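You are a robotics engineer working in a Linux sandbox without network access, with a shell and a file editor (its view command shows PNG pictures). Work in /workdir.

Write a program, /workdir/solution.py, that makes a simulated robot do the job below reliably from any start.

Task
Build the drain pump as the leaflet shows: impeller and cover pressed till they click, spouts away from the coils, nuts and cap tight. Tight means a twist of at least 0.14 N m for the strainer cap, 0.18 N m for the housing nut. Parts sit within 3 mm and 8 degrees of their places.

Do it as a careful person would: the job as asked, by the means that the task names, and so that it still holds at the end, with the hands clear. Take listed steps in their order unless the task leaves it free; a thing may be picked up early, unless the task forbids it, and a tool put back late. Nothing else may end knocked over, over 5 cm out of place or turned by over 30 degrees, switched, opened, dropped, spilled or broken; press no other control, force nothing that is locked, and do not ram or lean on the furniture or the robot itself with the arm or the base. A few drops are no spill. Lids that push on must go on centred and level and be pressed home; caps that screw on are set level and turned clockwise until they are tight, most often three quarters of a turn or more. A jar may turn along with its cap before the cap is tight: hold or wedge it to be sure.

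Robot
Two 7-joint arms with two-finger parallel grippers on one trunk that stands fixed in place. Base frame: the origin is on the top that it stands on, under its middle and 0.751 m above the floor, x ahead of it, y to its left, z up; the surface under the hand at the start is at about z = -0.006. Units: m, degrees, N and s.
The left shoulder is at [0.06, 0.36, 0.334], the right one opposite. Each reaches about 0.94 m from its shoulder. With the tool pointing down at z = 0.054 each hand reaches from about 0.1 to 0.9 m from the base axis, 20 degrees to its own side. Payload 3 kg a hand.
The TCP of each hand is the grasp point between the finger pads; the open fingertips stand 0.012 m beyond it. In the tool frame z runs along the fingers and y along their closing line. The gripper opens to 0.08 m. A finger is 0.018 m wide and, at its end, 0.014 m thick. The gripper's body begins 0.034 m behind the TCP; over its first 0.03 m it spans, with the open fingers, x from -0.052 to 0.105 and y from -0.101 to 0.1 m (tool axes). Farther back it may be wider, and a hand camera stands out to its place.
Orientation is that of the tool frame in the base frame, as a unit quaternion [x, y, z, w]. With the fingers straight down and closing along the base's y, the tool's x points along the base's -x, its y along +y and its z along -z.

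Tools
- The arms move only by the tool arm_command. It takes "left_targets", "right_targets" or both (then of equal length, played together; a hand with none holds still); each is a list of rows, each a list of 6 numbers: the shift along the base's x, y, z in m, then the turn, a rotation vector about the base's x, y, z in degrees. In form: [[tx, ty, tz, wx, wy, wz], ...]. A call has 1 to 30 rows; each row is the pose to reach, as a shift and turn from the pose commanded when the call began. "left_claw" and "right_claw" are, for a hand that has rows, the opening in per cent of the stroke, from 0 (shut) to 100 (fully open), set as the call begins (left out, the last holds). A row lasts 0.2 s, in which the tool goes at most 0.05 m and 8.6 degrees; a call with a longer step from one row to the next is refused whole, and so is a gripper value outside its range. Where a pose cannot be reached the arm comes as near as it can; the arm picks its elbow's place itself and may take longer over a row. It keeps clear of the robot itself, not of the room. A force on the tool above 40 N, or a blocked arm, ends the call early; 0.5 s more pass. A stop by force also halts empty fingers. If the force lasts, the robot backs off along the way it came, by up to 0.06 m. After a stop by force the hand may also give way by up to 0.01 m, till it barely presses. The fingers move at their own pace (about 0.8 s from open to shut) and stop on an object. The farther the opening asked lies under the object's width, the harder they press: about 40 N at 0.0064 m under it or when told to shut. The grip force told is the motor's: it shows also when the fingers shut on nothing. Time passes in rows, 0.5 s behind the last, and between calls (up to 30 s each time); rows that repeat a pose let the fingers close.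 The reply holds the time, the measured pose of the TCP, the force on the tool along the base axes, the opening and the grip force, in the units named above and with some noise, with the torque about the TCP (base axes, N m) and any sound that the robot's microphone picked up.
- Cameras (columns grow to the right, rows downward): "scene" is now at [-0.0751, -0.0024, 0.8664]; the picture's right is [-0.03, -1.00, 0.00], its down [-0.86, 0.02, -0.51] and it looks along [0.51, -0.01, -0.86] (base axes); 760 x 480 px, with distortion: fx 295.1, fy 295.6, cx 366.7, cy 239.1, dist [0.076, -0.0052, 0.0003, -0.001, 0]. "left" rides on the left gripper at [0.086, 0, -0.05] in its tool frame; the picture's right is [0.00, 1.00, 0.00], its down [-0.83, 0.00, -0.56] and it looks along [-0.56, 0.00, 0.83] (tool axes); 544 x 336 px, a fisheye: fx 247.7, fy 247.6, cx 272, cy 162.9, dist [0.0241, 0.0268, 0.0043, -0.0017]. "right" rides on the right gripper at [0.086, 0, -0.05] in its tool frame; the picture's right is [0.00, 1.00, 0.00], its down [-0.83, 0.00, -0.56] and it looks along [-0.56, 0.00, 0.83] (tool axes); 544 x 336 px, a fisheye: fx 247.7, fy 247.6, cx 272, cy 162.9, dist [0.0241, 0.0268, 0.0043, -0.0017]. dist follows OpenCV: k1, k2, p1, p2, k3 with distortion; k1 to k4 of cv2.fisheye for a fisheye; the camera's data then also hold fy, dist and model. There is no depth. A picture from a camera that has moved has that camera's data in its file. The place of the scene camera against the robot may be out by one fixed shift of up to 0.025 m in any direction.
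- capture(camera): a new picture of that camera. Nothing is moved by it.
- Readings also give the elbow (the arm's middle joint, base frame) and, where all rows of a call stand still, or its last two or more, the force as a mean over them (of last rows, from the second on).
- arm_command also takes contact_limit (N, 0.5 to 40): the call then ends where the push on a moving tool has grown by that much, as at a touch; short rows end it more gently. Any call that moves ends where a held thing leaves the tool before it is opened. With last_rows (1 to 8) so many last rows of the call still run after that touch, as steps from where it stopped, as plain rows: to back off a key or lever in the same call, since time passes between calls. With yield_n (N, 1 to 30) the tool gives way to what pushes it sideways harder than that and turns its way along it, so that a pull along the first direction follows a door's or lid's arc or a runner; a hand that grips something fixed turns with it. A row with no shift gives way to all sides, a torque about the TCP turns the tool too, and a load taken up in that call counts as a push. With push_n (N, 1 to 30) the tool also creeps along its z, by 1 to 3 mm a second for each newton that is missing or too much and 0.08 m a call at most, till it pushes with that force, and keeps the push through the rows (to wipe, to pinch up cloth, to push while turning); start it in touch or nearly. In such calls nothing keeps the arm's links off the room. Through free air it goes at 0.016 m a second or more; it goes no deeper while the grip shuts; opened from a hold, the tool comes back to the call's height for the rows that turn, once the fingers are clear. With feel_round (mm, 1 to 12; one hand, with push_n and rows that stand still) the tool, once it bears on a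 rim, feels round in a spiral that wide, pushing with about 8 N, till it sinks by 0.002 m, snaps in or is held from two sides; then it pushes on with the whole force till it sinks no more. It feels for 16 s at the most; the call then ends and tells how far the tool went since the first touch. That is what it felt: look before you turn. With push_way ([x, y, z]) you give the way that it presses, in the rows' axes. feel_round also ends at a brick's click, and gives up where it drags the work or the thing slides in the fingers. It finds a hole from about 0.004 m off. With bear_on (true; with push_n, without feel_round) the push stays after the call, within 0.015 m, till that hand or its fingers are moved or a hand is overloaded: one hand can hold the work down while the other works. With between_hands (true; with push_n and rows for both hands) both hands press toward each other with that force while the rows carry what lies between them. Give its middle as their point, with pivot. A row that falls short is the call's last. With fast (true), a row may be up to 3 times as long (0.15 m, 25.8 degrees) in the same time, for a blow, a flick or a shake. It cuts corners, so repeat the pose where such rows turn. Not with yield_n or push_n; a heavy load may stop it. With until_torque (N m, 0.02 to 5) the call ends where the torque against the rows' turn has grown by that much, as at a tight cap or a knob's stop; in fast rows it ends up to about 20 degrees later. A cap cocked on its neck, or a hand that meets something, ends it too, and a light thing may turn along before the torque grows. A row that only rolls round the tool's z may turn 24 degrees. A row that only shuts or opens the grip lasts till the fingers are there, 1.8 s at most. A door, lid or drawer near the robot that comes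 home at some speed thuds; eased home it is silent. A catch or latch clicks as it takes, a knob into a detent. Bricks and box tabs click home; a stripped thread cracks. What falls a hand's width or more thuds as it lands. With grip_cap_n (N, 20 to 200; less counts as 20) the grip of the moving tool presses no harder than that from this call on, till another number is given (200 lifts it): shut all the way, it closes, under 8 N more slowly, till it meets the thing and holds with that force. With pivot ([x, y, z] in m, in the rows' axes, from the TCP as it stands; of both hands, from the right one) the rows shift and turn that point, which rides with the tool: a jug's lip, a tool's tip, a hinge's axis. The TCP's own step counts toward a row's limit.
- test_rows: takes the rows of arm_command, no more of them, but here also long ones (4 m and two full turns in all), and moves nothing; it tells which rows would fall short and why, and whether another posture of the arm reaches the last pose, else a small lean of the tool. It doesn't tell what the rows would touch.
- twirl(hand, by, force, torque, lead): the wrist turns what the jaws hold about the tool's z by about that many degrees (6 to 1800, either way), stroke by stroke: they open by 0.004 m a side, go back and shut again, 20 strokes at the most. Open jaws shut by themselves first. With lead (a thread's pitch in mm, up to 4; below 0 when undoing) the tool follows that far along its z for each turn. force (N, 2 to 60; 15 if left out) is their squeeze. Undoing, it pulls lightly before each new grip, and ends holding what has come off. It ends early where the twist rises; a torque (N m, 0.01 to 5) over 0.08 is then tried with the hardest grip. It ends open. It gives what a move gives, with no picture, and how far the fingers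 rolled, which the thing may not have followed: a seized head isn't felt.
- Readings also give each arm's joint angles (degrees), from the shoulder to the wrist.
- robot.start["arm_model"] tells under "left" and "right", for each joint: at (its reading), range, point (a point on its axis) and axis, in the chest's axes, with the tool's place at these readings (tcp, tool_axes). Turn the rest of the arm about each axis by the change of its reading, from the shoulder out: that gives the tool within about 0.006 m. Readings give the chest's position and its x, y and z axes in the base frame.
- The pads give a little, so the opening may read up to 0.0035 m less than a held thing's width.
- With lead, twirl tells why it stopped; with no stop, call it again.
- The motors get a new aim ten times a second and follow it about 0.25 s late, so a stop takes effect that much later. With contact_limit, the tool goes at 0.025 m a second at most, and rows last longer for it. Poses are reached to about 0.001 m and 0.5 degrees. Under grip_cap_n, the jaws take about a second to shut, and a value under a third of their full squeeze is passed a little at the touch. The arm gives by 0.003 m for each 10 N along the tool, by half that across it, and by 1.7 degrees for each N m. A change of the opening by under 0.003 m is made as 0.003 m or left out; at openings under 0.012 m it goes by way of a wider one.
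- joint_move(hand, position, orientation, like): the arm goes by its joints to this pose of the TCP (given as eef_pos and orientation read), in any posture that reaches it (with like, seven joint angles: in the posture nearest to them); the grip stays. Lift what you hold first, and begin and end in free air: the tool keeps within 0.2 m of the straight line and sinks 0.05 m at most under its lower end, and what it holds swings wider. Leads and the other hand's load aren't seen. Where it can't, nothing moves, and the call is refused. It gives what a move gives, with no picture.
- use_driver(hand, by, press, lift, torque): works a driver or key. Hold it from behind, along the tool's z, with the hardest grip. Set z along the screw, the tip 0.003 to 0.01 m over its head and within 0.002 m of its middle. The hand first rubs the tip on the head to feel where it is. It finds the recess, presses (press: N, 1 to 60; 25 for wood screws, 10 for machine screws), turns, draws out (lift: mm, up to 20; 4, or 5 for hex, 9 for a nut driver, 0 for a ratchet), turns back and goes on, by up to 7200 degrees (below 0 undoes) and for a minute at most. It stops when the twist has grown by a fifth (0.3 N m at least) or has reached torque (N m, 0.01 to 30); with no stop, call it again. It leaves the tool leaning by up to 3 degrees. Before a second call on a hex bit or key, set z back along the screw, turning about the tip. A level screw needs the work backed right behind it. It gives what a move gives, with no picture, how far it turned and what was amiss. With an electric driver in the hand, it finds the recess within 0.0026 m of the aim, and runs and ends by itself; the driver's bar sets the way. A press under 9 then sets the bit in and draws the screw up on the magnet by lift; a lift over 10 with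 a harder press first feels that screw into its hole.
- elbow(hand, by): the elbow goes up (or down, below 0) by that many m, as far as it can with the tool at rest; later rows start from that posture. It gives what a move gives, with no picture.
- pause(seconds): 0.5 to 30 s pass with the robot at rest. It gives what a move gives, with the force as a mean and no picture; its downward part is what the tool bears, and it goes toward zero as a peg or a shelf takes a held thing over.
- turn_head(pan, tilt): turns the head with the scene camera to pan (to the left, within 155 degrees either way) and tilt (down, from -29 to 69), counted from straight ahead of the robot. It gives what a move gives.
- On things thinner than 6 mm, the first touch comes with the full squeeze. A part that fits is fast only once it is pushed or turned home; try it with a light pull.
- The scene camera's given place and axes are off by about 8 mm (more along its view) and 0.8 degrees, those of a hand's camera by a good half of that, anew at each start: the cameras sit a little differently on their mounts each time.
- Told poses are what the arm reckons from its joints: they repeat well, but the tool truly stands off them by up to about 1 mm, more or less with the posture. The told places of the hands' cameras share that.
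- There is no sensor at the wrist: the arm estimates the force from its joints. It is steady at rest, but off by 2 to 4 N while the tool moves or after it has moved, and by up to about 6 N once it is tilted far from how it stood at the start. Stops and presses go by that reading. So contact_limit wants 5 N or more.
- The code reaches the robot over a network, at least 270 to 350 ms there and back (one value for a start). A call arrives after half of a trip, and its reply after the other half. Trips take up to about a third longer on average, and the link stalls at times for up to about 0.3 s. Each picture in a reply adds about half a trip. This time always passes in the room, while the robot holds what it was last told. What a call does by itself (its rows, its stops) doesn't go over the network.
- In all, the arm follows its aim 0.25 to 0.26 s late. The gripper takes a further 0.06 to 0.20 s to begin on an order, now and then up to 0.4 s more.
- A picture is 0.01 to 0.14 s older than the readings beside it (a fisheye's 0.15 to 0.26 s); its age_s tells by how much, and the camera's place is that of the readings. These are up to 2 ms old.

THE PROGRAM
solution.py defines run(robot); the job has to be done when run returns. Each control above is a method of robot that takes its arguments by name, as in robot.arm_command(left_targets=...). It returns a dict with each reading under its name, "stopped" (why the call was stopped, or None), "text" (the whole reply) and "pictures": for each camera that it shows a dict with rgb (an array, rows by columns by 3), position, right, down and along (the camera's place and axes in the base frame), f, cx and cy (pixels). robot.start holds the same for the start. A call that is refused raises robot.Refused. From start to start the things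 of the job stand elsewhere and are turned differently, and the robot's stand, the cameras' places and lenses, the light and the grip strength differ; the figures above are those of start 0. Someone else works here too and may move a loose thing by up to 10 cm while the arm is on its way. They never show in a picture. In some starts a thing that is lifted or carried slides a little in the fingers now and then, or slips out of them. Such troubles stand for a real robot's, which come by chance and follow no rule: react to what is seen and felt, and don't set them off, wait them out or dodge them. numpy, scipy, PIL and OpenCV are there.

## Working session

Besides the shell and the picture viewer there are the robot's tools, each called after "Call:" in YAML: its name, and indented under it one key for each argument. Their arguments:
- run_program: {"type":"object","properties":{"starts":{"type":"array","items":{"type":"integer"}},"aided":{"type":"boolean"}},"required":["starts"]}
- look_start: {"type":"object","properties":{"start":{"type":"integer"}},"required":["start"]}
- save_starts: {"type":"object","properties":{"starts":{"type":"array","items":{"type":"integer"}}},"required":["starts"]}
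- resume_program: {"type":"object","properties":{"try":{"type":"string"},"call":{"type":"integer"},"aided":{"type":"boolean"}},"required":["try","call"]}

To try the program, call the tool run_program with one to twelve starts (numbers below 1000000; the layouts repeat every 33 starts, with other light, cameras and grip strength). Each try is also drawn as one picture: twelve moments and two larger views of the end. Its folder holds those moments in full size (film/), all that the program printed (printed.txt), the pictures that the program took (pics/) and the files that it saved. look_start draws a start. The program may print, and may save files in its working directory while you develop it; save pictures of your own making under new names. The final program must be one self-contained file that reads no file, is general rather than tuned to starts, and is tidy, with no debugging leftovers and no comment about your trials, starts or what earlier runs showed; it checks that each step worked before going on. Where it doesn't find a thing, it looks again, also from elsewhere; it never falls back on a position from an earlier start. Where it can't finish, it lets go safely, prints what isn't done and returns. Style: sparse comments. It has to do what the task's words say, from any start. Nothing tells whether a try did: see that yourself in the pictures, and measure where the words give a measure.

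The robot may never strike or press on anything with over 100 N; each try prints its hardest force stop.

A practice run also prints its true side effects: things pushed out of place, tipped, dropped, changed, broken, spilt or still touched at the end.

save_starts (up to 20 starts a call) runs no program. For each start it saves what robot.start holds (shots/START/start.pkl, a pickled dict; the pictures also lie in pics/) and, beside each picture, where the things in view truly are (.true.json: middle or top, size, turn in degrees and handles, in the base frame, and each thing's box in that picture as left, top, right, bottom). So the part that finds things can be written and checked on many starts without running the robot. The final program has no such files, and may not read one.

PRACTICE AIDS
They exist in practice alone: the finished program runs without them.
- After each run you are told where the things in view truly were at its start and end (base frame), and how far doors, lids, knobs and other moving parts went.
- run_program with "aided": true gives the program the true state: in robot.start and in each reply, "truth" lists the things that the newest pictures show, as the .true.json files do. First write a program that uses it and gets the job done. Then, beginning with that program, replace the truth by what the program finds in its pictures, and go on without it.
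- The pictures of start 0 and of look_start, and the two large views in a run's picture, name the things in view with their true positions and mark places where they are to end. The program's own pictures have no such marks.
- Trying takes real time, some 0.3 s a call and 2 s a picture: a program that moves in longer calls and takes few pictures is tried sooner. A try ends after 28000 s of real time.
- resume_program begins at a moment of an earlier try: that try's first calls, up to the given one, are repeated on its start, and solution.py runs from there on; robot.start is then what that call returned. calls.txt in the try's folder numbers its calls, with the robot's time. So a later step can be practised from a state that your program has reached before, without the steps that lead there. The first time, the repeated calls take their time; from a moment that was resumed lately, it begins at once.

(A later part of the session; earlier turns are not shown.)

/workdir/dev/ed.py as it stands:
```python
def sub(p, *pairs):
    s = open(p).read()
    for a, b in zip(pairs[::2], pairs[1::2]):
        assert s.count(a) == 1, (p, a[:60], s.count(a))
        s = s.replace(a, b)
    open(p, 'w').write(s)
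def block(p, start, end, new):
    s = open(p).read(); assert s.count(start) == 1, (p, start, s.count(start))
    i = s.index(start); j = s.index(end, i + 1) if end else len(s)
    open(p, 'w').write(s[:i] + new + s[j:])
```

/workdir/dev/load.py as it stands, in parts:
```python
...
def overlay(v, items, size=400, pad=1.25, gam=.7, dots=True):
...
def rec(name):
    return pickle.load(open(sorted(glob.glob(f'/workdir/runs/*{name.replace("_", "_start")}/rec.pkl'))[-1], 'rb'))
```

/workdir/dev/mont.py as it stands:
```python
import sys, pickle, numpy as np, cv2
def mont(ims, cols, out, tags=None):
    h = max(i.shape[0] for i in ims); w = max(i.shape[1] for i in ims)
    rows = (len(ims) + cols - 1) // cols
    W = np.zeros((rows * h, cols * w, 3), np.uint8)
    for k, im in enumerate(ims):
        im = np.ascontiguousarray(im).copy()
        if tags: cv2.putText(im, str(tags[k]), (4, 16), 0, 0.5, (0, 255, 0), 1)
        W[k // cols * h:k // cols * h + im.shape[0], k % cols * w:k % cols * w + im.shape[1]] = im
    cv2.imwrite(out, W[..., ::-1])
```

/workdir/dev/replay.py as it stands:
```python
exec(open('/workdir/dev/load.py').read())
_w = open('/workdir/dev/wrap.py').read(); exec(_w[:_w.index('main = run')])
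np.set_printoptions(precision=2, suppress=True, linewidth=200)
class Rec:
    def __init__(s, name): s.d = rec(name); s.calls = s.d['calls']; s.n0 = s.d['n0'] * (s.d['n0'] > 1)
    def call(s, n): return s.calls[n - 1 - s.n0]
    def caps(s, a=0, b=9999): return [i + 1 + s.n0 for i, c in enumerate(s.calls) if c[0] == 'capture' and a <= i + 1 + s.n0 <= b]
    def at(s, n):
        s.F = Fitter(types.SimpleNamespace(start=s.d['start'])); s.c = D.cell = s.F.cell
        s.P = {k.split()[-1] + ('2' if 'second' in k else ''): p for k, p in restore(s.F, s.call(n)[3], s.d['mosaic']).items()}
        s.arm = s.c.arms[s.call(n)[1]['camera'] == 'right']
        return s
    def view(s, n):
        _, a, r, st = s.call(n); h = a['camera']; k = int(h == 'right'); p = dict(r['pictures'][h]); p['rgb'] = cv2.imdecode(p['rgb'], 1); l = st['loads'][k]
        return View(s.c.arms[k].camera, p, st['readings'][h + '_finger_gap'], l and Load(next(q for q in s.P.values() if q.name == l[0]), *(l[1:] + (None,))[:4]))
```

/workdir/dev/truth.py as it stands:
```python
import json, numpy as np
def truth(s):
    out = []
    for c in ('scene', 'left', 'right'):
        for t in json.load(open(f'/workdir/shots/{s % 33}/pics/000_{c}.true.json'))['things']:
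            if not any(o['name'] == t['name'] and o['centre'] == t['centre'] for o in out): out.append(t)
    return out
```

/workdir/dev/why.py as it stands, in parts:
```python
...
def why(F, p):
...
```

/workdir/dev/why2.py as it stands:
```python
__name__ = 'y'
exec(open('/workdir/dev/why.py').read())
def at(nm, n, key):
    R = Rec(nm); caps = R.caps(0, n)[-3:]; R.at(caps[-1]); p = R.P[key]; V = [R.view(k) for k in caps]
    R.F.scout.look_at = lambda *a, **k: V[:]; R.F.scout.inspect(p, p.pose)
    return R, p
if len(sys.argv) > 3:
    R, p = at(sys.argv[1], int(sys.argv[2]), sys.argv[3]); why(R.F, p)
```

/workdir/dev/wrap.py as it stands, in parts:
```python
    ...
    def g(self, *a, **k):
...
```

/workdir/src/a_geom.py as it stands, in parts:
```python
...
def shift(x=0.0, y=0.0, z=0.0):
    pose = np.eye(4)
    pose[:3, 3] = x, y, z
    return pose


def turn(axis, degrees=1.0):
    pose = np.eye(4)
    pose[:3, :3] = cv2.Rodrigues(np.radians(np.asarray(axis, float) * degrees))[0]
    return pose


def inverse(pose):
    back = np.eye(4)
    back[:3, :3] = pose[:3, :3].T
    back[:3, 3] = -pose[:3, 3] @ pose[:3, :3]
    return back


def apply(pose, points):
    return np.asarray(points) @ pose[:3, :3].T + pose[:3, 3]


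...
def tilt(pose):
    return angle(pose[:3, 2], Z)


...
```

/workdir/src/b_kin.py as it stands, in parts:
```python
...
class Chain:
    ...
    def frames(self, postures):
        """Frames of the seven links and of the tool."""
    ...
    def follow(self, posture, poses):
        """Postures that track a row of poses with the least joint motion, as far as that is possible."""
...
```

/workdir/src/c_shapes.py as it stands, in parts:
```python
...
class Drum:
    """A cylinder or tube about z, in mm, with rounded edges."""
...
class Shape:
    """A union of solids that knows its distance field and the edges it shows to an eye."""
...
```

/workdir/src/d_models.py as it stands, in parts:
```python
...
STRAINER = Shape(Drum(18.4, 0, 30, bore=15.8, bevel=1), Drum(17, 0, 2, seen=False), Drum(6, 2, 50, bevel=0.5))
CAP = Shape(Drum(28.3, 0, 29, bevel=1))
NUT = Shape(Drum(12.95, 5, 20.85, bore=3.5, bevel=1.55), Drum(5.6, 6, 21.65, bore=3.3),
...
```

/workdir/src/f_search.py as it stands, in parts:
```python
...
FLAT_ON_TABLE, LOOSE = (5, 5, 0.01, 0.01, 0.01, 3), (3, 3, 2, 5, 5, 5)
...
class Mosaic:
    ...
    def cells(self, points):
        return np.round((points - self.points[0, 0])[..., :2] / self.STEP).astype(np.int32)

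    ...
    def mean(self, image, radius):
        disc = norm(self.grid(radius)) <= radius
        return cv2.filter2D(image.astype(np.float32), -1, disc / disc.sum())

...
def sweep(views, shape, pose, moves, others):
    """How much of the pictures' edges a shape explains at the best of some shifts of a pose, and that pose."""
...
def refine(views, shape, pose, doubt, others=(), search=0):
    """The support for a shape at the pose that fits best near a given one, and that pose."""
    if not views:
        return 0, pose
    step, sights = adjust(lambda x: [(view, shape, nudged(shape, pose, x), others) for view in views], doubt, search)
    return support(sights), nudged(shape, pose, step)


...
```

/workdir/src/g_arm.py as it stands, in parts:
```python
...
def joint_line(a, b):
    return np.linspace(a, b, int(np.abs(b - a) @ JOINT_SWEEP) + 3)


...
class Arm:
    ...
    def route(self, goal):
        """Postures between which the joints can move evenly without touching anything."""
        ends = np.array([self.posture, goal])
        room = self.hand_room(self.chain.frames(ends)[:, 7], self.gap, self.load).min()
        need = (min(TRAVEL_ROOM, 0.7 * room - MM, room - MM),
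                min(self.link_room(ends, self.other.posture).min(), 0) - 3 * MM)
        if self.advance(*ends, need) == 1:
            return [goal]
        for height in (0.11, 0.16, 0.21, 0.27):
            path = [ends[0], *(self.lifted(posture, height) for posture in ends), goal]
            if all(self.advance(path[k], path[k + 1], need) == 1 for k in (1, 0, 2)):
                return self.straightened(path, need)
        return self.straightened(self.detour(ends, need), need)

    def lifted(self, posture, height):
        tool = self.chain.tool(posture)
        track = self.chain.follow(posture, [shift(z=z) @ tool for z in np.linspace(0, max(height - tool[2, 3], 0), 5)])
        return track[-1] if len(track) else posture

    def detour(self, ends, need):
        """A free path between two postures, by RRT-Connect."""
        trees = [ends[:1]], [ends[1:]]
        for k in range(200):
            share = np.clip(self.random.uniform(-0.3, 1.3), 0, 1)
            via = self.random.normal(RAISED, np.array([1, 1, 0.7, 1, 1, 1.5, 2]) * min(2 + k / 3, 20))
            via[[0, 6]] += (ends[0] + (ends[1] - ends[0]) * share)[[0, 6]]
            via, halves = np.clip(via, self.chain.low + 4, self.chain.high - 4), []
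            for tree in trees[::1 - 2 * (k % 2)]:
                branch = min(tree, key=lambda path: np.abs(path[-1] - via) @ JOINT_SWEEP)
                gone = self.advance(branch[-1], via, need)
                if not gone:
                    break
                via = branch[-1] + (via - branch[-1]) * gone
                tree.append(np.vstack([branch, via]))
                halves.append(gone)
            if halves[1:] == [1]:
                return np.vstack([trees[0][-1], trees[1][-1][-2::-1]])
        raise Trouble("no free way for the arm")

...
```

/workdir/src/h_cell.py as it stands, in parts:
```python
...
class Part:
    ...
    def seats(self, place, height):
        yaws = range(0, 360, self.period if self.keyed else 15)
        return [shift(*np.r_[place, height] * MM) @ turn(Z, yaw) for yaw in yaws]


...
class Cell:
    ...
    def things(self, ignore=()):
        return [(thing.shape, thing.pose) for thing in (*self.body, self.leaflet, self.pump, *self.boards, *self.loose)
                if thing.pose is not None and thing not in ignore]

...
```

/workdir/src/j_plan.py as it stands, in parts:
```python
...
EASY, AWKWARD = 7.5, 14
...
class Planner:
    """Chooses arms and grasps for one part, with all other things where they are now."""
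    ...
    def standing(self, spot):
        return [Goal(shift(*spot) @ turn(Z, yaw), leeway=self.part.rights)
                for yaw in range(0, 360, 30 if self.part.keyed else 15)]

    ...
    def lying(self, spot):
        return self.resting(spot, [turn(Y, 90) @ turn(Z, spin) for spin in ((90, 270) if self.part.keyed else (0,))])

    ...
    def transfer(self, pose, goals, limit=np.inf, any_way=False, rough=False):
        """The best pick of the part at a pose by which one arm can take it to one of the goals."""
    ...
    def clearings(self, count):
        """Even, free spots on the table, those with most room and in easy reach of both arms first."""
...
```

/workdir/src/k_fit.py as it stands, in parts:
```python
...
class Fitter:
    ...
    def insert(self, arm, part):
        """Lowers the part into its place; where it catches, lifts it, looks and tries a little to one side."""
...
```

View /workdir/runs/037_start147/film.png

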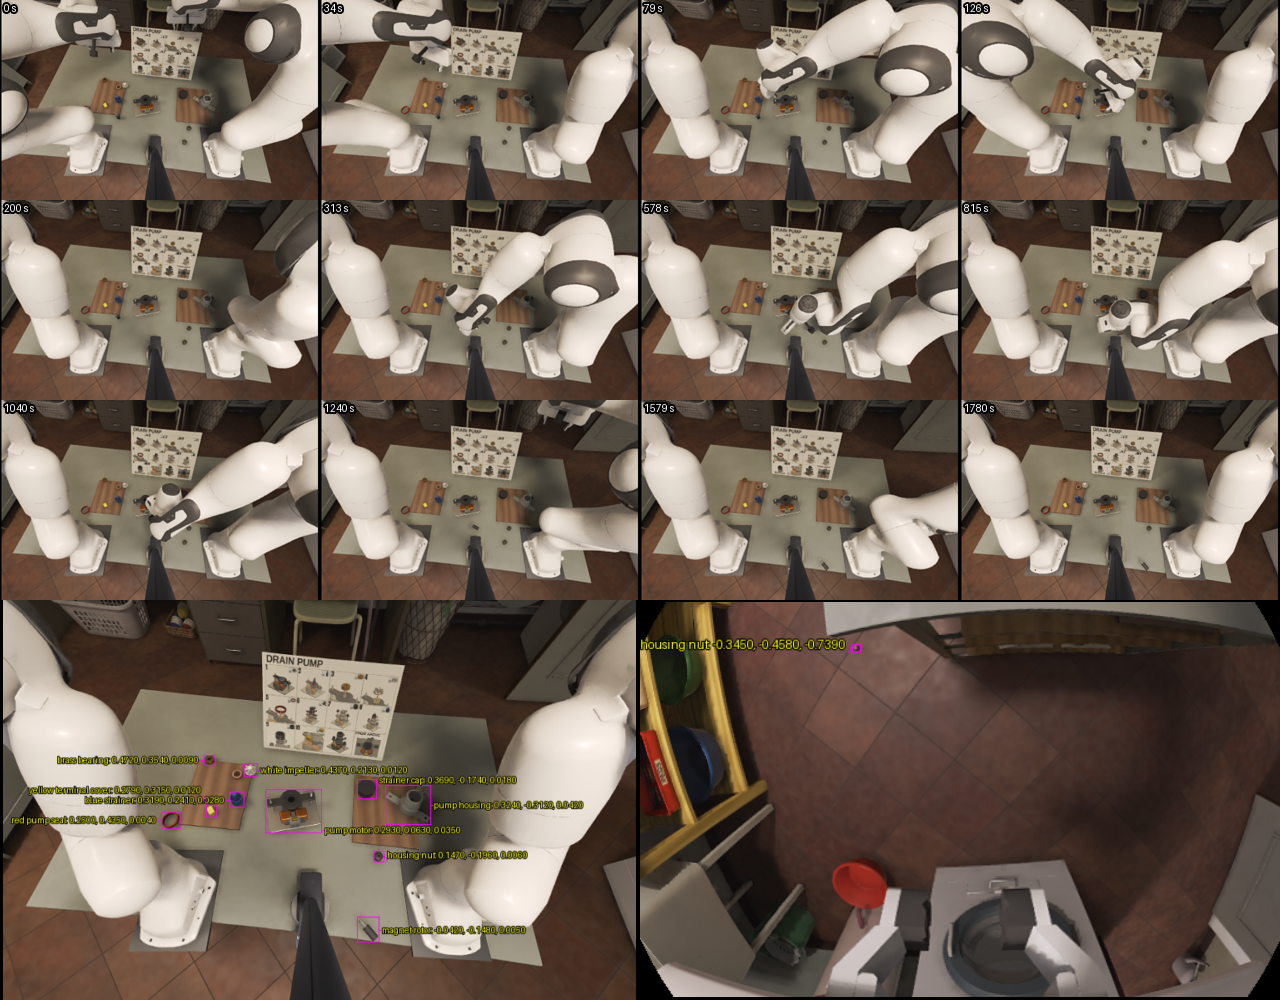

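```bash
cd /workdir && cat dev/why.py dev/plan2.py; cat src/b_kin.py src/c_shapes.py
```

```text
_n = __name__; __name__ = 'x'
exec(open('/workdir/dev/bench.py').read())
import collections
def why(F, p):
    c = F.cell; print(p.name, p.pose[:3, 3] / MM, 'axis', p.pose[:3, 2], 'near:', [(type(t).__name__[0] + getattr(t, 'name', '')[-6:], round(t.shape.distance(apply(inverse(t.pose) @ p.pose, p.shape.points)).min() / MM)) for t in (*c.body, c.pump, *c.boards, *c.loose) if t.pose is not None and t is not p and t.shape.distance(apply(inverse(t.pose) @ p.pose, p.shape.points)).min() < .07])
    for a in c.arms:
        W = collections.defaultdict(list)
        for cost, g, w in p.grasps(p.pose):
            t = p.pose @ g; lean = round((180 - tilt(g)) * np.sign(g[2, 0] + 1e-6))
            if apply(t, HAND_HULL)[:, 2].min() < c.table + 3 * MM: r = 'table'
            elif a.hand_room(t, w + OPEN_BY)[0] < .8 * MM: r = 'hand' if a.hand_room(t, w + OPEN_BY, ignore=[p])[0] < .8 * MM else 'self'
            elif not len(a.chain.postures(t)): r = 'ik'
            elif a.strain(a.chain.postures(t)).min() > 8: r = 'strain'
            elif a.reach(t) is None: r = 'link'
            elif all(a.access(t, APPROACH * way, w + OPEN_BY)[1] is None for way in (Z, unit(Z - t[:3, 2]))): r = 'path'
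            else: r = 'OK'
            W[r].append(lean)
        print('  ', a.side, {k: len(v) for k, v in W.items()}, sorted(set(W['OK'])))
if _n == '__main__':
    for arg in sys.argv[1:]:
        nm, key = arg.split(':'); poses = {}
        for _, R, p, V, t in sets([nm]):
            R.F.scout.look_at = lambda *a, **k: V[:]; R.F.scout.inspect(p, p.pose); poses[p.name] = p.pose
        for p in list(R.c.loose):
            p.pose = poses.get(p.name)
        for p in list(R.c.loose):
            if p is R.P[key]: break
            R.c.loose.remove(p)
        why(R.F, R.P[key])
# planner test on recorded scenes
_n = __name__; __name__ = 'x'
exec(open('/workdir/dev/bench.py').read())
def plan_all(F, tag):
    c = F.cell; out = f'{tag}:'; t0 = time.time()
    for a in c.arms:
        c.readings[a.side + '_joint angles'] = PARKED
    for p in list(c.loose):
        out += ' | ' + p.name.split()[-1][:3] + ('_' if p.pose is not None and tilt(p.pose) > 45 else '')
        try:
            for _ in range(4):
                if p.pose is None: out += ' ?'; p.place = p.places[-1]; break
                pl = Planner(F.scout, p); pick, goals = pl.next_move(); lean = (180 - tilt(pick.grasp)) * np.sign(pick.grasp[2, 0] + 1e-6)
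                if pick.cost > 4.5 or goals or '>' in out[-3:]: out += f' {pick.arm.side[0].upper()}{lean:.0f}:{pick.cost:.1f}'
                g = pl.delivery(pick.arm, pick.grasp, pick.width, goals or pl.seats(), pick.posture)[2]; p.pose = g.pose
                if goals is None:
                    p.place = min(p.places, key=lambda q: norm(apply(inverse(c.pump.pose), g.pose[:3, 3])[:2] / MM - q)); break
                if tilt(p.pose) < 45: p.pose = placed(swing(p.pose[:3, 2], Z) @ p.pose, goals[0].pose[:3, 3])
                out += '>' + '_' * (tilt(p.pose) > 45)
            pl = Planner(F.scout, p)
            if p.twist:
                a, q, st = pl.stroke(apply(c.pump.pose, np.r_[p.place, p.home + 27] * MM), p.grips[0][1] * MM + .009)
                if st < 65: out += f' s{a.side[0]}{st:.0f}/{a.strain(q)[0]:.1f}'
            if p.clicks: pl.push(apply(c.pump.pose, np.r_[p.place, p.home] * MM + p.shape.high * Z), p.push_gap * MM)
        except Trouble as e: out += f' !!!{e}'
        c.pump.shape = c.pump.shape.joined(p.shape, p.seats(p.place, p.home)[0]); c.loose.remove(p); c.fitted.append(p)
    print(re.sub(r' \| \w+(?= \||$)', '', out), round(time.time() - t0), flush=True)
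import re
if _n == '__main__':
  for nm in sys.argv[1:]:
    if '_' not in nm:
        exec(open('/workdir/dev/plan_test.py').read().split('\n', 1)[1].split("if __name__")[0]); exec(open('/workdir/dev/fake.py').read())
        plan_all(setup(int(nm))[0], nm); continue
    poses = {}
    for _, R, p, V, t in sets([nm]):
        R.F.scout.look_at = lambda *a, **k: V[:]; R.F.scout.inspect(p, p.pose); poses[p.name] = p.pose
    for p in R.c.loose: p.pose = poses.get(p.name)
    plan_all(R.F, nm)
# ---------------------------------------------------------------- kinematics

UPPER_ARM, FOREARM, ELBOW_OFFSET, WRIST_OFFSET, HAND_LENGTH = 0.316, 0.384, 0.0825, 0.088, 0.207
LINKS = [(0, 0, 0), (0, 0, -90), (0, UPPER_ARM, 90), (ELBOW_OFFSET, 0, 90), (-ELBOW_OFFSET, FOREARM, -90),
         (0, 0, 90), (WRIST_OFFSET, 0, 90)]
LINK_POSES = [turn(X, twist) @ shift(along, 0, up) for along, up, twist in LINKS]


def dot(a, b):
    return (a * b).sum(-1)


class Chain:
    """Forward and inverse kinematics of one arm, for many postures at once."""

    def __init__(self, start, side):
        model = start["arm_model"][side]
        self.shoulder = np.add(model["point"][0], start["chest position"])
        self.low, self.high = np.array(model["range"]).T
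        mirror = np.sign(model["axis"][0][2])
        self.signs = np.array([mirror, 1, mirror, -1, mirror, -1, mirror])
        self.zeros = np.array([0, 0, 0, 0, 0, 180.0, 180.0])

    def frames(self, postures):
        """Frames of the seven links and of the tool."""
        q = np.radians(np.atleast_2d(postures) * self.signs + self.zeros)
        joint = np.tile(np.eye(4), (len(q), 1, 1))
        pose, frames = shift(*self.shoulder), []
        for i, link in enumerate(LINK_POSES):
            joint[:, 0, 0] = joint[:, 1, 1] = np.cos(q[:, i])
            joint[:, 1, 0] = np.sin(q[:, i])
            joint[:, 0, 1] = -joint[:, 1, 0]
            pose = pose @ link @ joint
            frames.append(pose)
        return np.stack(frames + [pose @ shift(z=HAND_LENGTH)], axis=1)

    def tool(self, posture):
        return self.frames(posture)[0, 7]

    def slack(self, postures):
        return np.minimum(postures - self.low, self.high - postures)

    def postures(self, pose):
        """Postures within the joint ranges that reach a tool pose, one per last joint angle and branch."""
        last = np.arange(self.low[6] + 2, self.high[6] - 2, 3.0) * self.signs[6] + self.zeros[6]
        q7, wrist, lean = (g.ravel() for g in np.meshgrid(np.radians(last), [1, -1], [1, -1]))
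        z7 = pose[:3, 2]
        x6 = np.outer(np.cos(q7), pose[:3, 0]) - np.outer(np.sin(q7), pose[:3, 1])
        reach = pose[:3, 3] - HAND_LENGTH * z7 - WRIST_OFFSET * x6 - self.shoulder
        upper, fore = np.hypot(UPPER_ARM, ELBOW_OFFSET), np.hypot(FOREARM, ELBOW_OFFSET)
        kink = np.arctan(ELBOW_OFFSET / UPPER_ARM) + np.arctan(ELBOW_OFFSET / FOREARM)
        with np.errstate(invalid="ignore"):
            bend = np.pi + kink - np.arccos((upper ** 2 + fore ** 2 - dot(reach, reach)) / (2 * upper * fore))
            cos, sin = np.cos(bend), np.sin(bend)
            along = FOREARM + UPPER_ARM * cos + ELBOW_OFFSET * sin
            across = ELBOW_OFFSET * (cos - 1) - UPPER_ARM * sin
            a, b = dot(reach, x6), -reach @ z7
            q6 = np.arctan2(a, b) + wrist * np.arccos(along / np.hypot(a, b))
        z5 = np.sin(q6)[:, None] * x6 - np.outer(np.cos(q6), z7)
        x5 = np.cos(q6)[:, None] * x6 + np.outer(np.sin(q6), z7)
        x4 = (reach - along[:, None] * z5) / across[:, None]
        z3 = cos[:, None] * z5 - sin[:, None] * x4
        x3 = sin[:, None] * z5 + cos[:, None] * x4
        q1 = np.arctan2(lean * z3[:, 1], lean * z3[:, 0])
        q2 = lean * np.arccos(np.clip(z3[:, 2], -1, 1))
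        z2 = np.stack([-np.sin(q1), np.cos(q1), 0 * q1], axis=1)
        q3 = np.arctan2(dot(x3, z2), dot(x3, np.cross(z2, z3)))
        q5 = np.arctan2(dot(x5, np.cross(z5, x4)), dot(x5, x4))
        q = (np.degrees(np.stack([q1, q2, q3, -bend, q5, q6, q7], axis=1)) - self.zeros) * self.signs
        q = q[np.isfinite(q).all(1)]
        middle = (self.low + self.high) / 2
        q = middle + wrap(q - middle)
        return q[self.slack(q).min(1) > 1.5]

    def follow(self, posture, poses):
        """Postures that track a row of poses with the least joint motion, as far as that is possible."""
        q, track = np.array(posture, float), []
        for pose in poses:
            for _ in range(12):
                frames = self.frames(q)[0]
                error = difference(frames[7], pose)
                if norm(error[:3]) < 0.1 * MM and norm(error[3:]) < 0.05:
                    break
                axes = frames[:7, :3, 2] * self.signs[:, None]
                jacobian = np.c_[np.cross(axes, frames[7, :3, 3] - frames[:7, :3, 3]), axes].T
                eased = np.clip(self.slack(q) / 12, 0.05, 1)[:, None] * jacobian.T
                error[3:] = np.radians(error[3:])
                q = q + np.clip(np.degrees(eased @ np.linalg.solve(jacobian @ eased + 1e-5 * np.eye(6), error)), -8, 8)
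            else:
                break
            if self.slack(q).min() < 1:
                break
            track.append(q)
        return np.reshape(track, (-1, 7))


# ---------------------------------------------------------------- shapes

EDGE_STEP = 2 * MM


class Box:
    """A block between two corners, in mm, with rounded edges."""

    def __init__(self, low, high, bevel=0.0, pose=np.eye(4), seen=True):
        low, high = np.minimum(low, high) * MM, np.maximum(low, high) * MM
        self.half, self.bevel, self.seen = (high - low) / 2, bevel * MM, seen
        self.pose = pose @ shift(*(low + high) / 2)

    def distance(self, points):
        out = np.abs(apply(inverse(self.pose), points)) - self.half + self.bevel
        return norm(np.maximum(out, 0)) + np.minimum(out.max(-1), 0) - self.bevel

    def creases(self):
        """Rows of point, tangent and the normals of the two faces that meet there."""
        half, axes = self.half - self.bevel, np.eye(3)
        for i, s, t in itertools.product(range(3), (-1, 1), (-1, 1)):
            count = max(2, int(2 * half[i] / EDGE_STEP))
            one, two = s * axes[i - 1], t * axes[i - 2]
            points = np.outer((np.arange(count) + 0.5) / count * 2 - 1, axes[i]) * half + (one + two) * half
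            yield np.stack(np.broadcast_arrays(points, axes[i], one, two), axis=1)

    def flanks(self, eye):
        return np.zeros((0, 3, 3))


class Drum:
    """A cylinder or tube about z, in mm, with rounded edges."""

    def __init__(self, radius, low, high, bore=0.0, bevel=0.0, pose=np.eye(4), seen=True):
        self.radius, self.bore, self.bevel, self.seen = radius * MM, bore * MM, bevel * MM, seen
        self.half = np.array([radius, radius, (high - low) / 2]) * MM
        self.pose = pose @ shift(z=(low + high) / 2 * MM)

    def distance(self, points):
        p = apply(inverse(self.pose), points)
        r = np.hypot(p[..., 0], p[..., 1])
        side = (np.maximum(r - self.radius, self.bore - r) if self.bore else r - self.radius) + self.bevel
        end = np.abs(p[..., 2]) - self.half[2] + self.bevel
        return np.hypot(np.maximum(side, 0), np.maximum(end, 0)) + np.minimum(np.maximum(side, end), 0) - self.bevel

    def creases(self):
        for (radius, out), up in itertools.product(((self.radius, 1), (self.bore, -1)), (-1, 1)):
            if radius:
                a = np.linspace(0, 2 * np.pi, max(16, int(2 * np.pi * radius / EDGE_STEP)), endpoint=False)
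                radial = np.c_[np.cos(a), np.sin(a), 0 * a]
                points = radial * (radius - out * self.bevel) + up * (self.half[2] - self.bevel) * Z
                yield np.stack(np.broadcast_arrays(points, np.cross(Z, radial), out * radial, up * Z), axis=1)

    def flanks(self, eye):
        """Rows of point, tangent and normal along the two lines where the wall turns away from the eye."""
        eye = apply(inverse(self.pose), eye)
        if norm(eye[:2]) < 1.2 * self.radius:
            return np.zeros((0, 3, 3))
        a = np.arctan2(eye[1], eye[0]) + np.arccos(self.radius / norm(eye[:2])) * np.array([-1, 1])
        count = max(1, int(2 * self.half[2] / EDGE_STEP))
        rows = np.zeros((count, 2, 3, 3))
        rows[:, :, 2, 0], rows[:, :, 2, 1], rows[:, :, 1, 2] = np.cos(a), np.sin(a), 1
        rows[:, :, 0] = rows[:, :, 2] * self.radius
        rows[:, :, 0, 2] = ((np.arange(count)[:, None] + 0.5) / count * 2 - 1) * (self.half[2] - self.bevel)
        return carried(self.pose, rows.reshape(-1, 3, 3))


def carried(pose, rows):
    rows = rows @ pose[:3, :3].T
    rows[:, 0] += pose[:3, 3]
    return rows


class Shape:
    """A union of solids that knows its distance field and the edges it shows to an eye."""

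    def __init__(self, *solids):
        self.solids = solids
        corners = np.array(list(itertools.product((-1, 1), repeat=3)))
        corners = np.concatenate([apply(s.pose, corners * s.half) for s in solids])
        self.low, self.high = corners.min(0), corners.max(0)
        self.middle, self.reach = (self.low + self.high) / 2, norm(self.high - self.low) / 2

    def creases(self):
        rows = [(carried(s.pose, r), s) for s in self.solids if s.seen for r in s.creases()]
        bevels = np.concatenate([np.full(len(r), s.bevel) for r, s in rows])[:, None]
        rows = np.concatenate([r for r, _ in rows])
        corner = rows[:, 0] + bevels * (rows[:, 2] + rows[:, 3])
        filled = sum(self.distance(corner + 0.7 * MM * (s * rows[:, 2] + t * rows[:, 3])) < 0
                     for s, t in ((1, 1), (1, -1), (-1, 1)))
        real = (filled == 0) | (filled == 2)
        return rows[real], bevels[real]

    def corners(self):
        """For each solid, points along its edges."""
        rows = [(carried(s.pose, np.concatenate([np.r_[r[::4], r[-1:]] for r in s.creases()])), s) for s in self.solids]
        return [r[:, 0] + 0.7 * s.bevel * (r[:, 2] + r[:, 3]) for r, s in rows]

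    def points(self):
        return np.concatenate(self.corners)

    def joined(self, other, pose):
        solids = [copy.copy(solid) for solid in other.solids]
        for solid in solids:
            solid.pose = pose @ solid.pose
        return Shape(*self.solids, *solids)

    def skin(self, step):
        """Points all over the surface, about a step apart."""
        axes = [np.arange(low - step / 4, high + step, step) for low, high in zip(self.low, self.high)]
        grid = np.stack(np.meshgrid(*axes), axis=-1).reshape(-1, 3)
        grid = grid[np.abs(self.distance(grid)) <= step / 2]
        gaps = self.distance(grid)
        outward = unit(np.stack([self.distance(grid + 1e-6 * axis) - gaps for axis in (X, Y, Z)], axis=1))
        points = np.r_[self.points, grid - gaps[:, None] * outward]
        return points[self.distance(points) > -0.5 * MM]

    def distance(self, points):
        return np.min([s.distance(points) for s in self.solids], axis=0)

    def hides(self, points, eye):
        """Which of the points this shape hides from the eye."""
        way, length = unit(eye - points), norm(eye - points)
        with np.errstate(divide="ignore", invalid="ignore"):
            ends = np.stack([(self.low - points) / way, (self.high - points) / way])
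        gone = np.maximum(np.nanmax(ends.min(0), axis=1), MM)
        leave = np.minimum(np.nanmin(ends.max(0), axis=1), length)
        hidden, live = np.zeros(len(points), bool), np.flatnonzero(gone < leave)
        probes = np.arange(6) * 1.5 * MM
        while len(live):
            gaps = self.distance(points[live, None] + (gone[live, None] + probes)[..., None] * way[live, None])
            hidden[live] = gaps.min(1) < -0.15 * MM
            gone[live] += probes[-1] + np.maximum(gaps[:, -1], 1.5 * MM)
            live = live[~hidden[live] & (gone[live] < leave[live])]
        return hidden

    def edges(self, eye, most):
        """Visible edge points with their tangents and outward normals, and how much each counts."""
        rows, bevels = self.creases
        facing = dot(rows[:, 2:], unit(eye - rows[:, :1]))
        front = facing.max(1) > 0
        rows, bevels, facing = rows[front], bevels[front], facing[front]
        outline = facing.min(1) <= 0
        mix = np.where(outline[:, None], np.abs(facing[:, ::-1]), 1.0)
        normals = unit((rows[:, 2:] * mix[..., None]).sum(1))
        rows = np.stack([rows[:, 0] + bevels * normals, rows[:, 1], normals], axis=1)
        distinct = outline | (facing.min(1) > 0.15)
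        flanks = np.concatenate([s.flanks(eye) for s in self.solids if s.seen])
        rows, trust = np.r_[rows[distinct], flanks], np.r_[0.4 + 0.6 * outline[distinct], np.ones(len(flanks))]
        rows, trust = rows[::len(rows) // most + 1], trust[::len(rows) // most + 1] * (len(rows) // most + 1)
        shown = ~self.hides(rows[:, 0], eye)
        return rows[shown], (trust * norm(np.cross(rows[:, 1], unit(eye - rows[:, 0]))))[shown]
```

```bash
cd /workdir && cat > dev/t147.py <<'EOF'
import sys; sys.argv = sys.argv[:1]
exec(open('/workdir/dev/why2.py').read())
R, p = at('037_147', 129, 'rotor'); why(R.F, p)
pl = Planner(R.F.scout, p); spots = pl.clearings(14); print(np.array(spots))
m = R.F.scout.mosaic
im = np.zeros(m.top.shape + (3,), np.uint8); im[m.top] = 90; im[m.seen & (m.mean(m.top, .09) > .99)] = 160
for sh, T in R.c.things():
    for c in sh.corners: cv2.polylines(im, [cv2.convexHull(m.cells(apply(T, c))[:, ::-1].copy())], True, (0, 255, 0), 1)
for i, s in enumerate(spots): cv2.putText(im, str(i), tuple(m.cells(s)[::-1].tolist()), 0, .4, (0, 0, 255))
cv2.imwrite('/tmp/m.png', cv2.resize(im, None, fx=1.6, fy=1.6))
for s in spots:
    t = time.time(); on = pl.transfer(pl.standing(s)[0].pose, pl.seats(), EASY, any_way=True)
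    ly = [pl.transfer(g.pose, pl.standing(s), AWKWARD, any_way=True).cost for g in pl.lying(s)]
    print(s, 'onward', round(on.cost, 1), 'lying', np.round(ly, 1), round(time.time() - t), flush=True)
EOF
timeout 560 python3 dev/t147.py
```

```text
rotor [254.95 164.35   5.13] axis [-0.54  0.84 -0.01] near: [('T', 25), ('T', 4), ('Prainer', 68)]
   left {'table': 126, 'hand': 216} []
   right {'table': 126, 'hand': 216} []
[[ 0.15  0.   -0.  ]
 [ 0.42 -0.08 -0.  ]
 [ 0.44  0.09 -0.  ]
 [ 0.15 -0.06 -0.  ]
 [ 0.44  0.03 -0.  ]
 [ 0.31 -0.09 -0.  ]
 [ 0.14  0.06 -0.  ]
 [-0.06  0.15 -0.  ]
 [-0.06 -0.15 -0.  ]
 [ 0.1   0.12 -0.  ]
 [ 0.25 -0.18  0.  ]
 [ 0.39  0.15 -0.  ]
 [ 0.21 -0.08 -0.  ]
 [ 0.05  0.15 -0.  ]]
[ 0.15  0.   -0.  ] onward 3.6 lying [12.3 13.4 14.  14.  14.  14.  14.  14. ] 11
[ 0.42 -0.08 -0.  ] onward 2.1 lying [14.  14.  11.3 14.  14.  14.  11.  14. ] 12
[ 0.44  0.09 -0.  ] onward 2.0 lying [14.  12.1  5.8 14.  14.  14.  14.  14. ] 12
[ 0.15 -0.06 -0.  ] onward 4.9 lying [ 6.6  6.4 14.  14.  14.  14.   6.7 13.1] 7
[ 0.44  0.03 -0.  ] onward 1.9 lying [14 14 14 14 14 14 14 14] 15
[ 0.31 -0.09 -0.  ] onward 3.8 lying [14.  11.1 14.  14.   9.4 12.7  9.9 14. ] 12
[ 0.14  0.06 -0.  ] onward 6.0 lying [14.   9.7  7.9 14.  14.  14.  14.  13.7] 10
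[-0.06  0.15 -0.  ] onward 6.4 lying [14 14 14 14 14 14 14 14] 11
[-0.06 -0.15 -0.  ] onward 7.0 lying [14 14 14 14 14 14 14 14] 12
[ 0.1   0.12 -0.  ] onward 4.4 lying [ 5.7  6.2 14.  14.  14.  14.  14.  14. ] 10
[ 0.25 -0.18  0.  ] onward 3.0 lying [14.   9.2  5.2  7.7 10.3 14.   9.1 10.1] 11
[ 0.39  0.15 -0.  ] onward 2.0 lying [ 7.4 10.  10.9 14.  14.  14.  14.   5.8] 14
[ 0.21 -0.08 -0.  ] onward 4.4 lying [10.5 14.  14.  12.4 14.   9.8  6.6  6.6] 11
[ 0.05  0.15 -0.  ] onward 7.0 lying [ 8.3 14.  14.  14.  14.  14.  14.  14. ] 9
```

View /tmp/m.png

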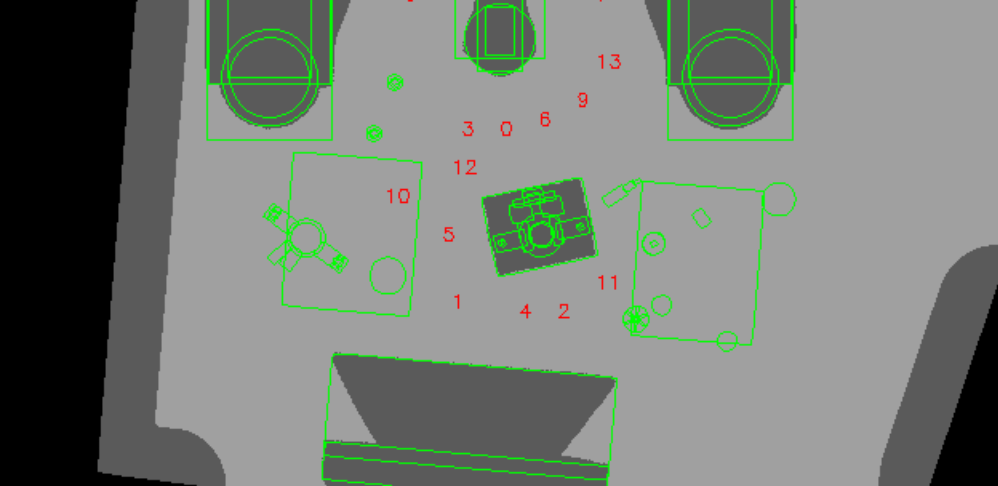

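```bash
cd /workdir && python3 dev/lg.py 037_147 405 526 m | cut -c1-210 | grep -v "recognise\|contact_limit': 10" | tail -60; python3 dev/lg.py 037_147 100 108 m | cut -c1-210
```

```text
406 check_load -> err [0.12 -0.26 -1.26] tilt 91.1/90 yaw -74.1/48.0
407  r 8 [-0 0.0 -40 0 0 -0.] {cl: 6} at [150.5 0.2 16.8] F [0.8 1.2 1.0] Tz -0.1 gap 0.0655 26.2
408  r 4 [0 0 -6 -0 0 -0.] {cl: 6} at [149.9 -0.2 11.6] F [1.4 0.5 1.4] Tz -0.2 gap 0.0655 26.1
409  r 1 [0 0 0 0 0 0.] {claw: 93.6} at [149.9 -0.2 11.5] F [1.3 0.5 1.9] Tz -0.2 gap 0.0755 0.0
425 inspect -> True err [0.93 -0.51 -0.34] tilt 90.4/90 yaw -59.1/-149.0
425 next_move -> right cost 6.1 lean 90 STAGED
426  r 1 [0 0 0 0 0 0.] {claw: 94.2} at [150.5 -3.4 106.2] F [2.2 1.0 0.6] Tz -0.1 gap 0.0755 0.1
430  r 10 [-0.2 -0.6 -45 0 0 -0.] {cl: 8} at [151.6 -0.9 9.] F [1.4 0.1 -0.2] Tz -0.2 gap 0.0755 0.2
431  r 1 [0 0 0 0 0 0.] {claw: 0.0} at [151.6 -1 9.1] F [1.3 0.0 0.1] Tz -0.2 gap 0.0653 26.1
433 take -> err [-0.09 -0.49 -0.38] tilt 90.5/90 yaw -87.2/140.0
433 set_down
436 check_load -> err [0.05 -0.27 -0.32] tilt 90.5/90 yaw -69.4/154.0
437  r 8 [-0 0 -40 0 0 -0.] {cl: 6} at [150.4 -0.6 27.6] F [0.0 1.0 1.1] Tz -0.1 gap 0.0359 0.0 stopped in row 6 (right hand): the held thing left the tool; the commanded pose is now the measured one
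438  r 1 [0 0 0 0 0 0.] {claw: 94.2} at [150.5 -0.7 27.3] F [0.2 1.0 1.3] Tz -0.1 gap 0.0758 0.1
458 inspect -> False
491 inspect -> True err [0.67 -0.62 -1.18] tilt 91.1/90 yaw -118.7/152.0
491 next_move -> right cost 13.2 lean 72 STAGED
492  r 1 [0 0 0 0 0 0.] {claw: 32.5} at [160.5 15.7 107.3] F [2.1 0.1 0.3] Tz -0.3 gap 0.0262 0.0
495 take TROUBLE it is no longer where it was
495 recover
506 inspect -> True err [0.66 -1.07 -1.21] tilt 90.5/90 yaw -118.8/152.0
506 next_move -> left cost 13.6 lean 72 STAGED
507  l 1 [0 0 0 0 0 0.] {claw: 32.5} at [56.8 747.3 293.7] F [0.7 0.1 0.6] Tz -0.1 gap 0.0262 0.0
518  l 10 [-1.7 -2.4 -45 -0 0 0.] {cl: 8} at [164 27.3 11.] F [-0.2 0.1 1.0] Tz 0.0 gap 0.0262 0.0
519  l 1 [0 0 0 0 0 0.] {claw: 0.0} at [163.9 27.5 10.9] F [-0.5 0.1 1.1] Tz 0.0 gap 0.0112 26.0
521 take -> err [-1.15 -3.23 -1.55] tilt 90.5/90 yaw -103.4/152.0
521 set_down
523  l 17 [57.7 -109.8 329.7 16.2 -4.2 35.6] {} at [210.2 -90.5 367.2] F [-1.1 0.3 0.8] Tz -0.2 gap 0.0 20.3 stopped in row 16 (left hand): the held thing left the tool; the commanded pose is now the measured o
523 hover TROUBLE the arm did not arrive: stopped in row 16 (left hand): the held thing left the tool; the commanded pose is now the measured one
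523 set_down TROUBLE the arm did not arrive: stopped in row 16 (left hand): the held thing left the tool; the commanded pose is now the measured one
523 recover
524  l 1 [0 0 0 0 0 0.] {claw: 11.3} at [210.2 -90.4 367.2] F [-0.5 1.2 1.2] Tz -0.2 gap 0.0 0.0 heard: thud
100  r 10 [-0.0 0.8 -45 0 -0 0.] {cl: 8} at [205.6 228.8 47.] F [1.7 -0.1 0.4] Tz -0.0 gap 0.0258 0.0
101  r 1 [0 0 0 0 0 0.] {claw: 0.0} at [205.6 228.7 47.1] F [1.6 -0.3 0.4] Tz -0.0 gap 0.0112 26.5
103 take -> err [1.2 1.07 -0.95] tilt 0.2/1 yaw 0.0/-119.0
107  r 8 [99.5 -163.7 -17.6 0.0 0.0 -33.3] {} at [-24.5 -4.6 148.7] F [0.0 -0.1 0.4] Tz -0.1 gap 0.0 20.6 stopped in row 7 (right hand): the held thing left the tool; the commanded pose is now the measured one 
107 hover TROUBLE the arm did not arrive: stopped in row 7 (right hand): the held thing left the tool; the commanded pose is now the measured one
107 insert TROUBLE the arm did not arrive: stopped in row 7 (right hand): the held thing left the tool; the commanded pose is now the measured one
107 recover
108  r 1 [0 0 0 0 0 0.] {claw: 11.3} at [-24.6 -4.4 148.7] F [0.0 0.0 0.6] Tz -0.1 gap 0.0 0.1
```

```bash
cd /workdir && cat > dev/tcap.py <<'EOF'
import sys; sys.argv = sys.argv[:1]
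exec(open('/workdir/dev/why2.py').read())
ims = []
for n in (594, 627):
    R, p = at('037_157', n, 'cap')
    for k in R.caps(0, n + 10)[-5:]:
        ims.append(overlay(R.view(k), [(CAP, p.pose)], 250, gam=.5, dots=False))
cv2.imwrite('/tmp/m.png', np.vstack([np.hstack(ims[:5]), np.hstack(ims[5:])])[..., ::-1])
EOF
timeout 560 python3 dev/tcap.py
```

```text
(no output)
```

View /tmp/m.png

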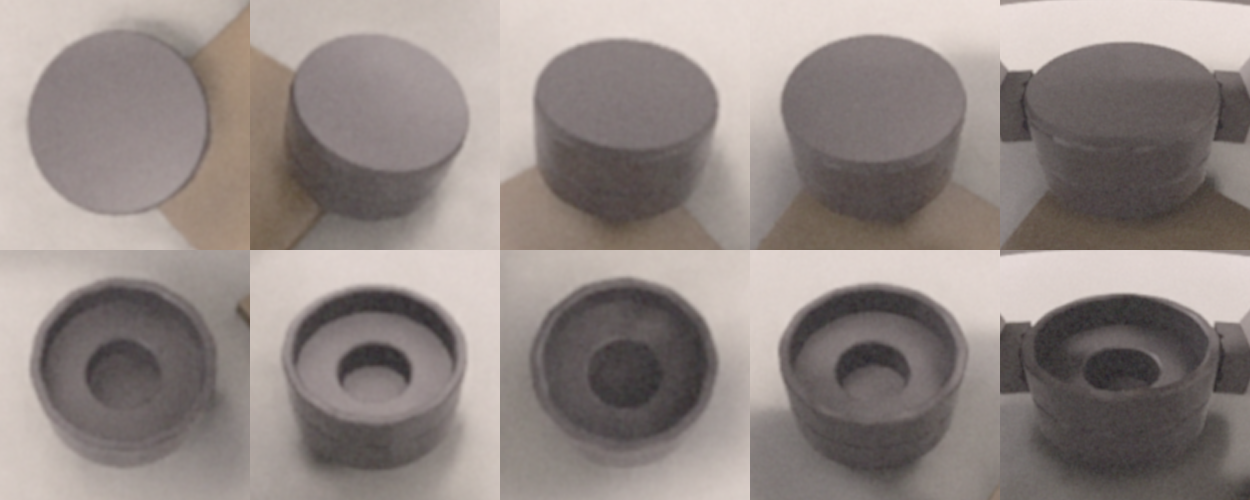

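```bash
cd /workdir && cat > dev/carry.py <<'EOF'
exec(open('/workdir/dev/load.py').read())
H = []
for f in sorted(glob.glob('/workdir/runs/03[237]_*/rec.pkl')):
    d = pickle.load(open(f, 'rb')); top = 0; out = []
    for i, (c, a, r, s) in enumerate(d['calls']):
        if not isinstance(r, dict) or 'left_eef_pos' not in r: continue
        held = [h for h in ('left', 'right') if r[h + '_gripper_force'] > 15 and r[h + '_finger_gap'] > .002]
        if held: top = max(top, r[held[0] + '_eef_pos'][2]); n = n + 1
        else:
            if top and n > 3: H.append(top); out += [(i, round(top, 2))] * (top > .235)
            top = n = 0
    if out: print(f.split('/')[3], out)
print(len(H), np.percentile(H, [10, 50, 75, 90, 95, 99]))
EOF
timeout 560 python3 dev/carry.py
```

```text
032_start100 [(110, 0.36)]
032_start103 [(420, 0.36), (555, 0.37)]
032_start108 [(482, 0.34)]
032_start112 [(409, 0.24)]
032_start118 [(507, 0.4)]
032_start131 [(497, 0.44), (714, 0.33), (783, 0.36)]
033_start107 [(568, 0.36)]
033_start110 [(213, 0.35), (710, 0.39)]
033_start111 [(653, 0.4)]
033_start121 [(153, 0.35)]
033_start125 [(868, 0.33), (920, 0.37)]
037_start135 [(117, 0.35), (615, 0.35)]
037_start149 [(562, 0.34)]
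037_start156 [(418, 0.46)]
037_start157 [(341, 0.37), (709, 0.35)]
037_start160 [(437, 0.29)]
037_start161 [(343, 0.34), (464, 0.42), (597, 0.25)]
353 [0.1053 0.1425 0.2095 0.2166 0.3456 0.3998]
```

```bash
cd /workdir && python3 - <<'EOF'
import sys; sys.path.insert(0,'dev')
from ed import sub, block
sub('src/g_arm.py',
"""    def lifted(self, posture, height):
        tool = self.chain.tool(posture)
        track = self.chain.follow(posture, [shift(z=z) @ tool for z in np.linspace(0, max(height - tool[2, 3], 0), 5)])
        return track[-1] if len(track) else posture
""",
"""    def levelled(self, posture, least, most=np.inf):
        \"\"\"A posture with its tool raised or lowered into a range of heights.\"\"\"
        tool = self.chain.tool(posture)
        rise = np.clip(tool[2, 3], least, most) - tool[2, 3]
        track = self.chain.follow(posture, [shift(z=z) @ tool for z in np.linspace(0, rise, 5)])
        return track[-1] if len(track) else posture
""",
"self.lifted(posture, height)", "self.levelled(posture, height)",
'''"""A free path between two postures, by RRT-Connect."""''', '''"""A free path between two postures, by RRT-Connect; a load is kept as low as may be."""''',
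"""            via, halves = np.clip(via, self.chain.low + 4, self.chain.high - 4), []
""",
"""            via, halves = np.clip(via, self.chain.low + 4, self.chain.high - 4), []
            if self.load:
                via = self.levelled(via, 0, 0.15 + 0.003 * k)
""")
sub('src/d_models.py', "CAP = Shape(Drum(28.3, 0, 29, bevel=1))", "CAP = Shape(Drum(28.3, 0, 29, bore=25.3, bevel=1), Drum(27, 12.5, 29, bore=11), Drum(12, 26, 29))")
EOF
cat > dev/carry2.py <<'EOF'
exec(open('/workdir/dev/replay.py').read())
for nm, ns in [('032_100', [110]), ('032_103', [420, 555]), ('032_108', [482]), ('032_118', [507]), ('032_131', [497, 714, 783]), ('033_107', [568]), ('033_110', [213, 710]), ('033_111', [653]), ('033_121', [153]), ('037_135', [117, 615]), ('037_149', [562]), ('037_156', [418]), ('037_157', [341, 709]), ('037_161', [343, 464])]:
    R = Rec(nm)
    for n in ns:
        caps = R.caps(0, n); k1 = [k for k in caps if not any(R.call(k)[3]['loads'])][-1]; k2 = [k for k in caps if k > k1][0]
        R.at(k2); a = R.arm; goal = a.posture; R.c.readings.update({k: v for k, v in R.call(k1 + 1)[2].items() if 'joint' in k or 'eef' in k or 'orient' in k})
        t = time.time()
        try: path = [a.posture] + a.route(goal)
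        except Trouble as e: print(nm, n, e); continue
        z = max(a.chain.frames(joint_line(p, q))[:, 7, 2, 3].max() for p, q in zip(path, path[1:]))
        print(nm, n, a.load.part.name, len(path) - 1, round(z, 2), a.chain.tool(path[0])[:3, 3], a.chain.tool(goal)[:3, 3], round(time.time() - t), flush=True)
EOF
timeout 560 python3 dev/carry2.py
```

```text
032_100 110 rotor 2 0.16 [0.16 0.07 0.1 ] [ 0.27 -0.21  0.15] 0
032_103 420 second housing nut 3 0.21 [ 0.23 -0.18  0.08] [0.22 0.14 0.14] 1
032_103 555 strainer 2 0.23 [0.21 0.4  0.1 ] [0.28 0.11 0.22] 1
032_108 482 second housing nut 2 0.73 [ 0.28 -0.12  0.07] [0.22 0.27 0.13] 1
032_118 507 second housing nut 3 0.21 [ 0.33 -0.03  0.07] [0.2  0.24 0.13] 1
032_131 497 second housing nut 3 0.16 [ 0.33 -0.08  0.08] [0.22 0.29 0.14] 1
032_131 714 strainer 2 0.24 [0.25 0.41 0.1 ] [0.26 0.24 0.22] 1
032_131 783 strainer cap 2 0.21 [0.16 0.14 0.07] [0.26 0.24 0.2 ] 1
033_107 568 first housing nut 2 0.17 [ 0.   -0.19  0.07] [ 0.38 -0.01  0.14] 1
033_110 213 rotor 3 0.16 [0.19 0.31 0.06] [ 0.36 -0.09  0.07] 0
033_110 710 strainer 2 0.22 [0.2  0.37 0.09] [0.3  0.13 0.22] 1
033_111 653 strainer cap 4 0.2 [ 0.17 -0.14  0.07] [0.31 0.01 0.2 ] 1
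033_121 153 rotor 2 0.15 [0.15 0.01 0.06] [0.18 0.01 0.06] 0
037_135 117 rotor 2 0.15 [0.16 0.04 0.09] [ 0.38 -0.23  0.14] 0
037_135 615 strainer cap 2 0.2 [ 0.22 -0.38  0.07] [ 0.38 -0.23  0.2 ] 0
037_149 562 strainer 2 0.22 [0.25 0.32 0.1 ] [0.32 0.13 0.22] 1
037_156 418 second housing nut 3 0.16 [ 0.25 -0.41  0.07] [ 0.45 -0.03  0.07] 0
037_157 341 first housing nut 2 0.15 [ 0.08 -0.08  0.07] [0.44 0.25 0.13] 0
037_157 709 strainer cap 2 0.2 [0.19 0.06 0.07] [0.4  0.21 0.2 ] 0
037_161 343 first housing nut 2 0.15 [ 0.07 -0.09  0.06] [0.37 0.12 0.13] 0
037_161 464 second housing nut 2 0.15 [ 0.06 -0.16  0.06] [0.25 0.11 0.13] 0
```

```bash
cd /workdir && cat > dev/tcap.py <<'EOF'
import sys; sys.argv = sys.argv[:1]
exec(open('/workdir/dev/why2.py').read())
R, p = at('037_157', 627, 'cap'); V = [R.view(k) for k in R.caps(0, 637)[-5:-1]]
body = CAP.solids[0].pose; pose = p.pose if tilt(p.pose) > 90 else p.pose @ body @ turn(X, 180) @ inverse(body)
def mk(x): return Shape(Drum(28.3, 0, 29, bore=25.3 + x[0], bevel=1), Drum(27, 12.5 + x[1], 29, bore=11 + x[2]), Drum(14, 26 + x[3], 29))
x = np.zeros(4); Z0 = np.zeros((1, 3))
for it in range(3):
    pose = refine(V, mk(x), pose, LOOSE)[1]
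    for i in range(4):
        x = max((x + d * np.eye(4)[i] for d in (-3, -2, -1, -.5, 0, .5, 1, 2) if i != 0 or abs(x[0] + d) < 1.6), key=lambda y: sweep(V, mk(y), pose, Z0, [])[0])
    print(x, refine(V, mk(x), pose, LOOSE)[0], sweep(V, mk(x), pose, Z0, [])[0], sweep(V, mk(x), pose @ body @ turn(X, 180) @ inverse(body), Z0, [])[0])
cv2.imwrite('/tmp/m.png', np.hstack([overlay(v, [(mk(x), pose)], 300, gam=.5) for v in V])[..., ::-1])
EOF
timeout 560 python3 dev/tcap.py
```

```text
[ 1.  1.  1. -3.] 0.6535914356607222 333.59177894797256 227.5546118145918
[ 1.5  1.5  1.5 -6. ] 0.6168813337380854 381.0487959254295 226.37517455475594
[ 1.5  2.   1.  -9. ] 0.6192437150214263 380.95547047866677 227.06020414892674
```

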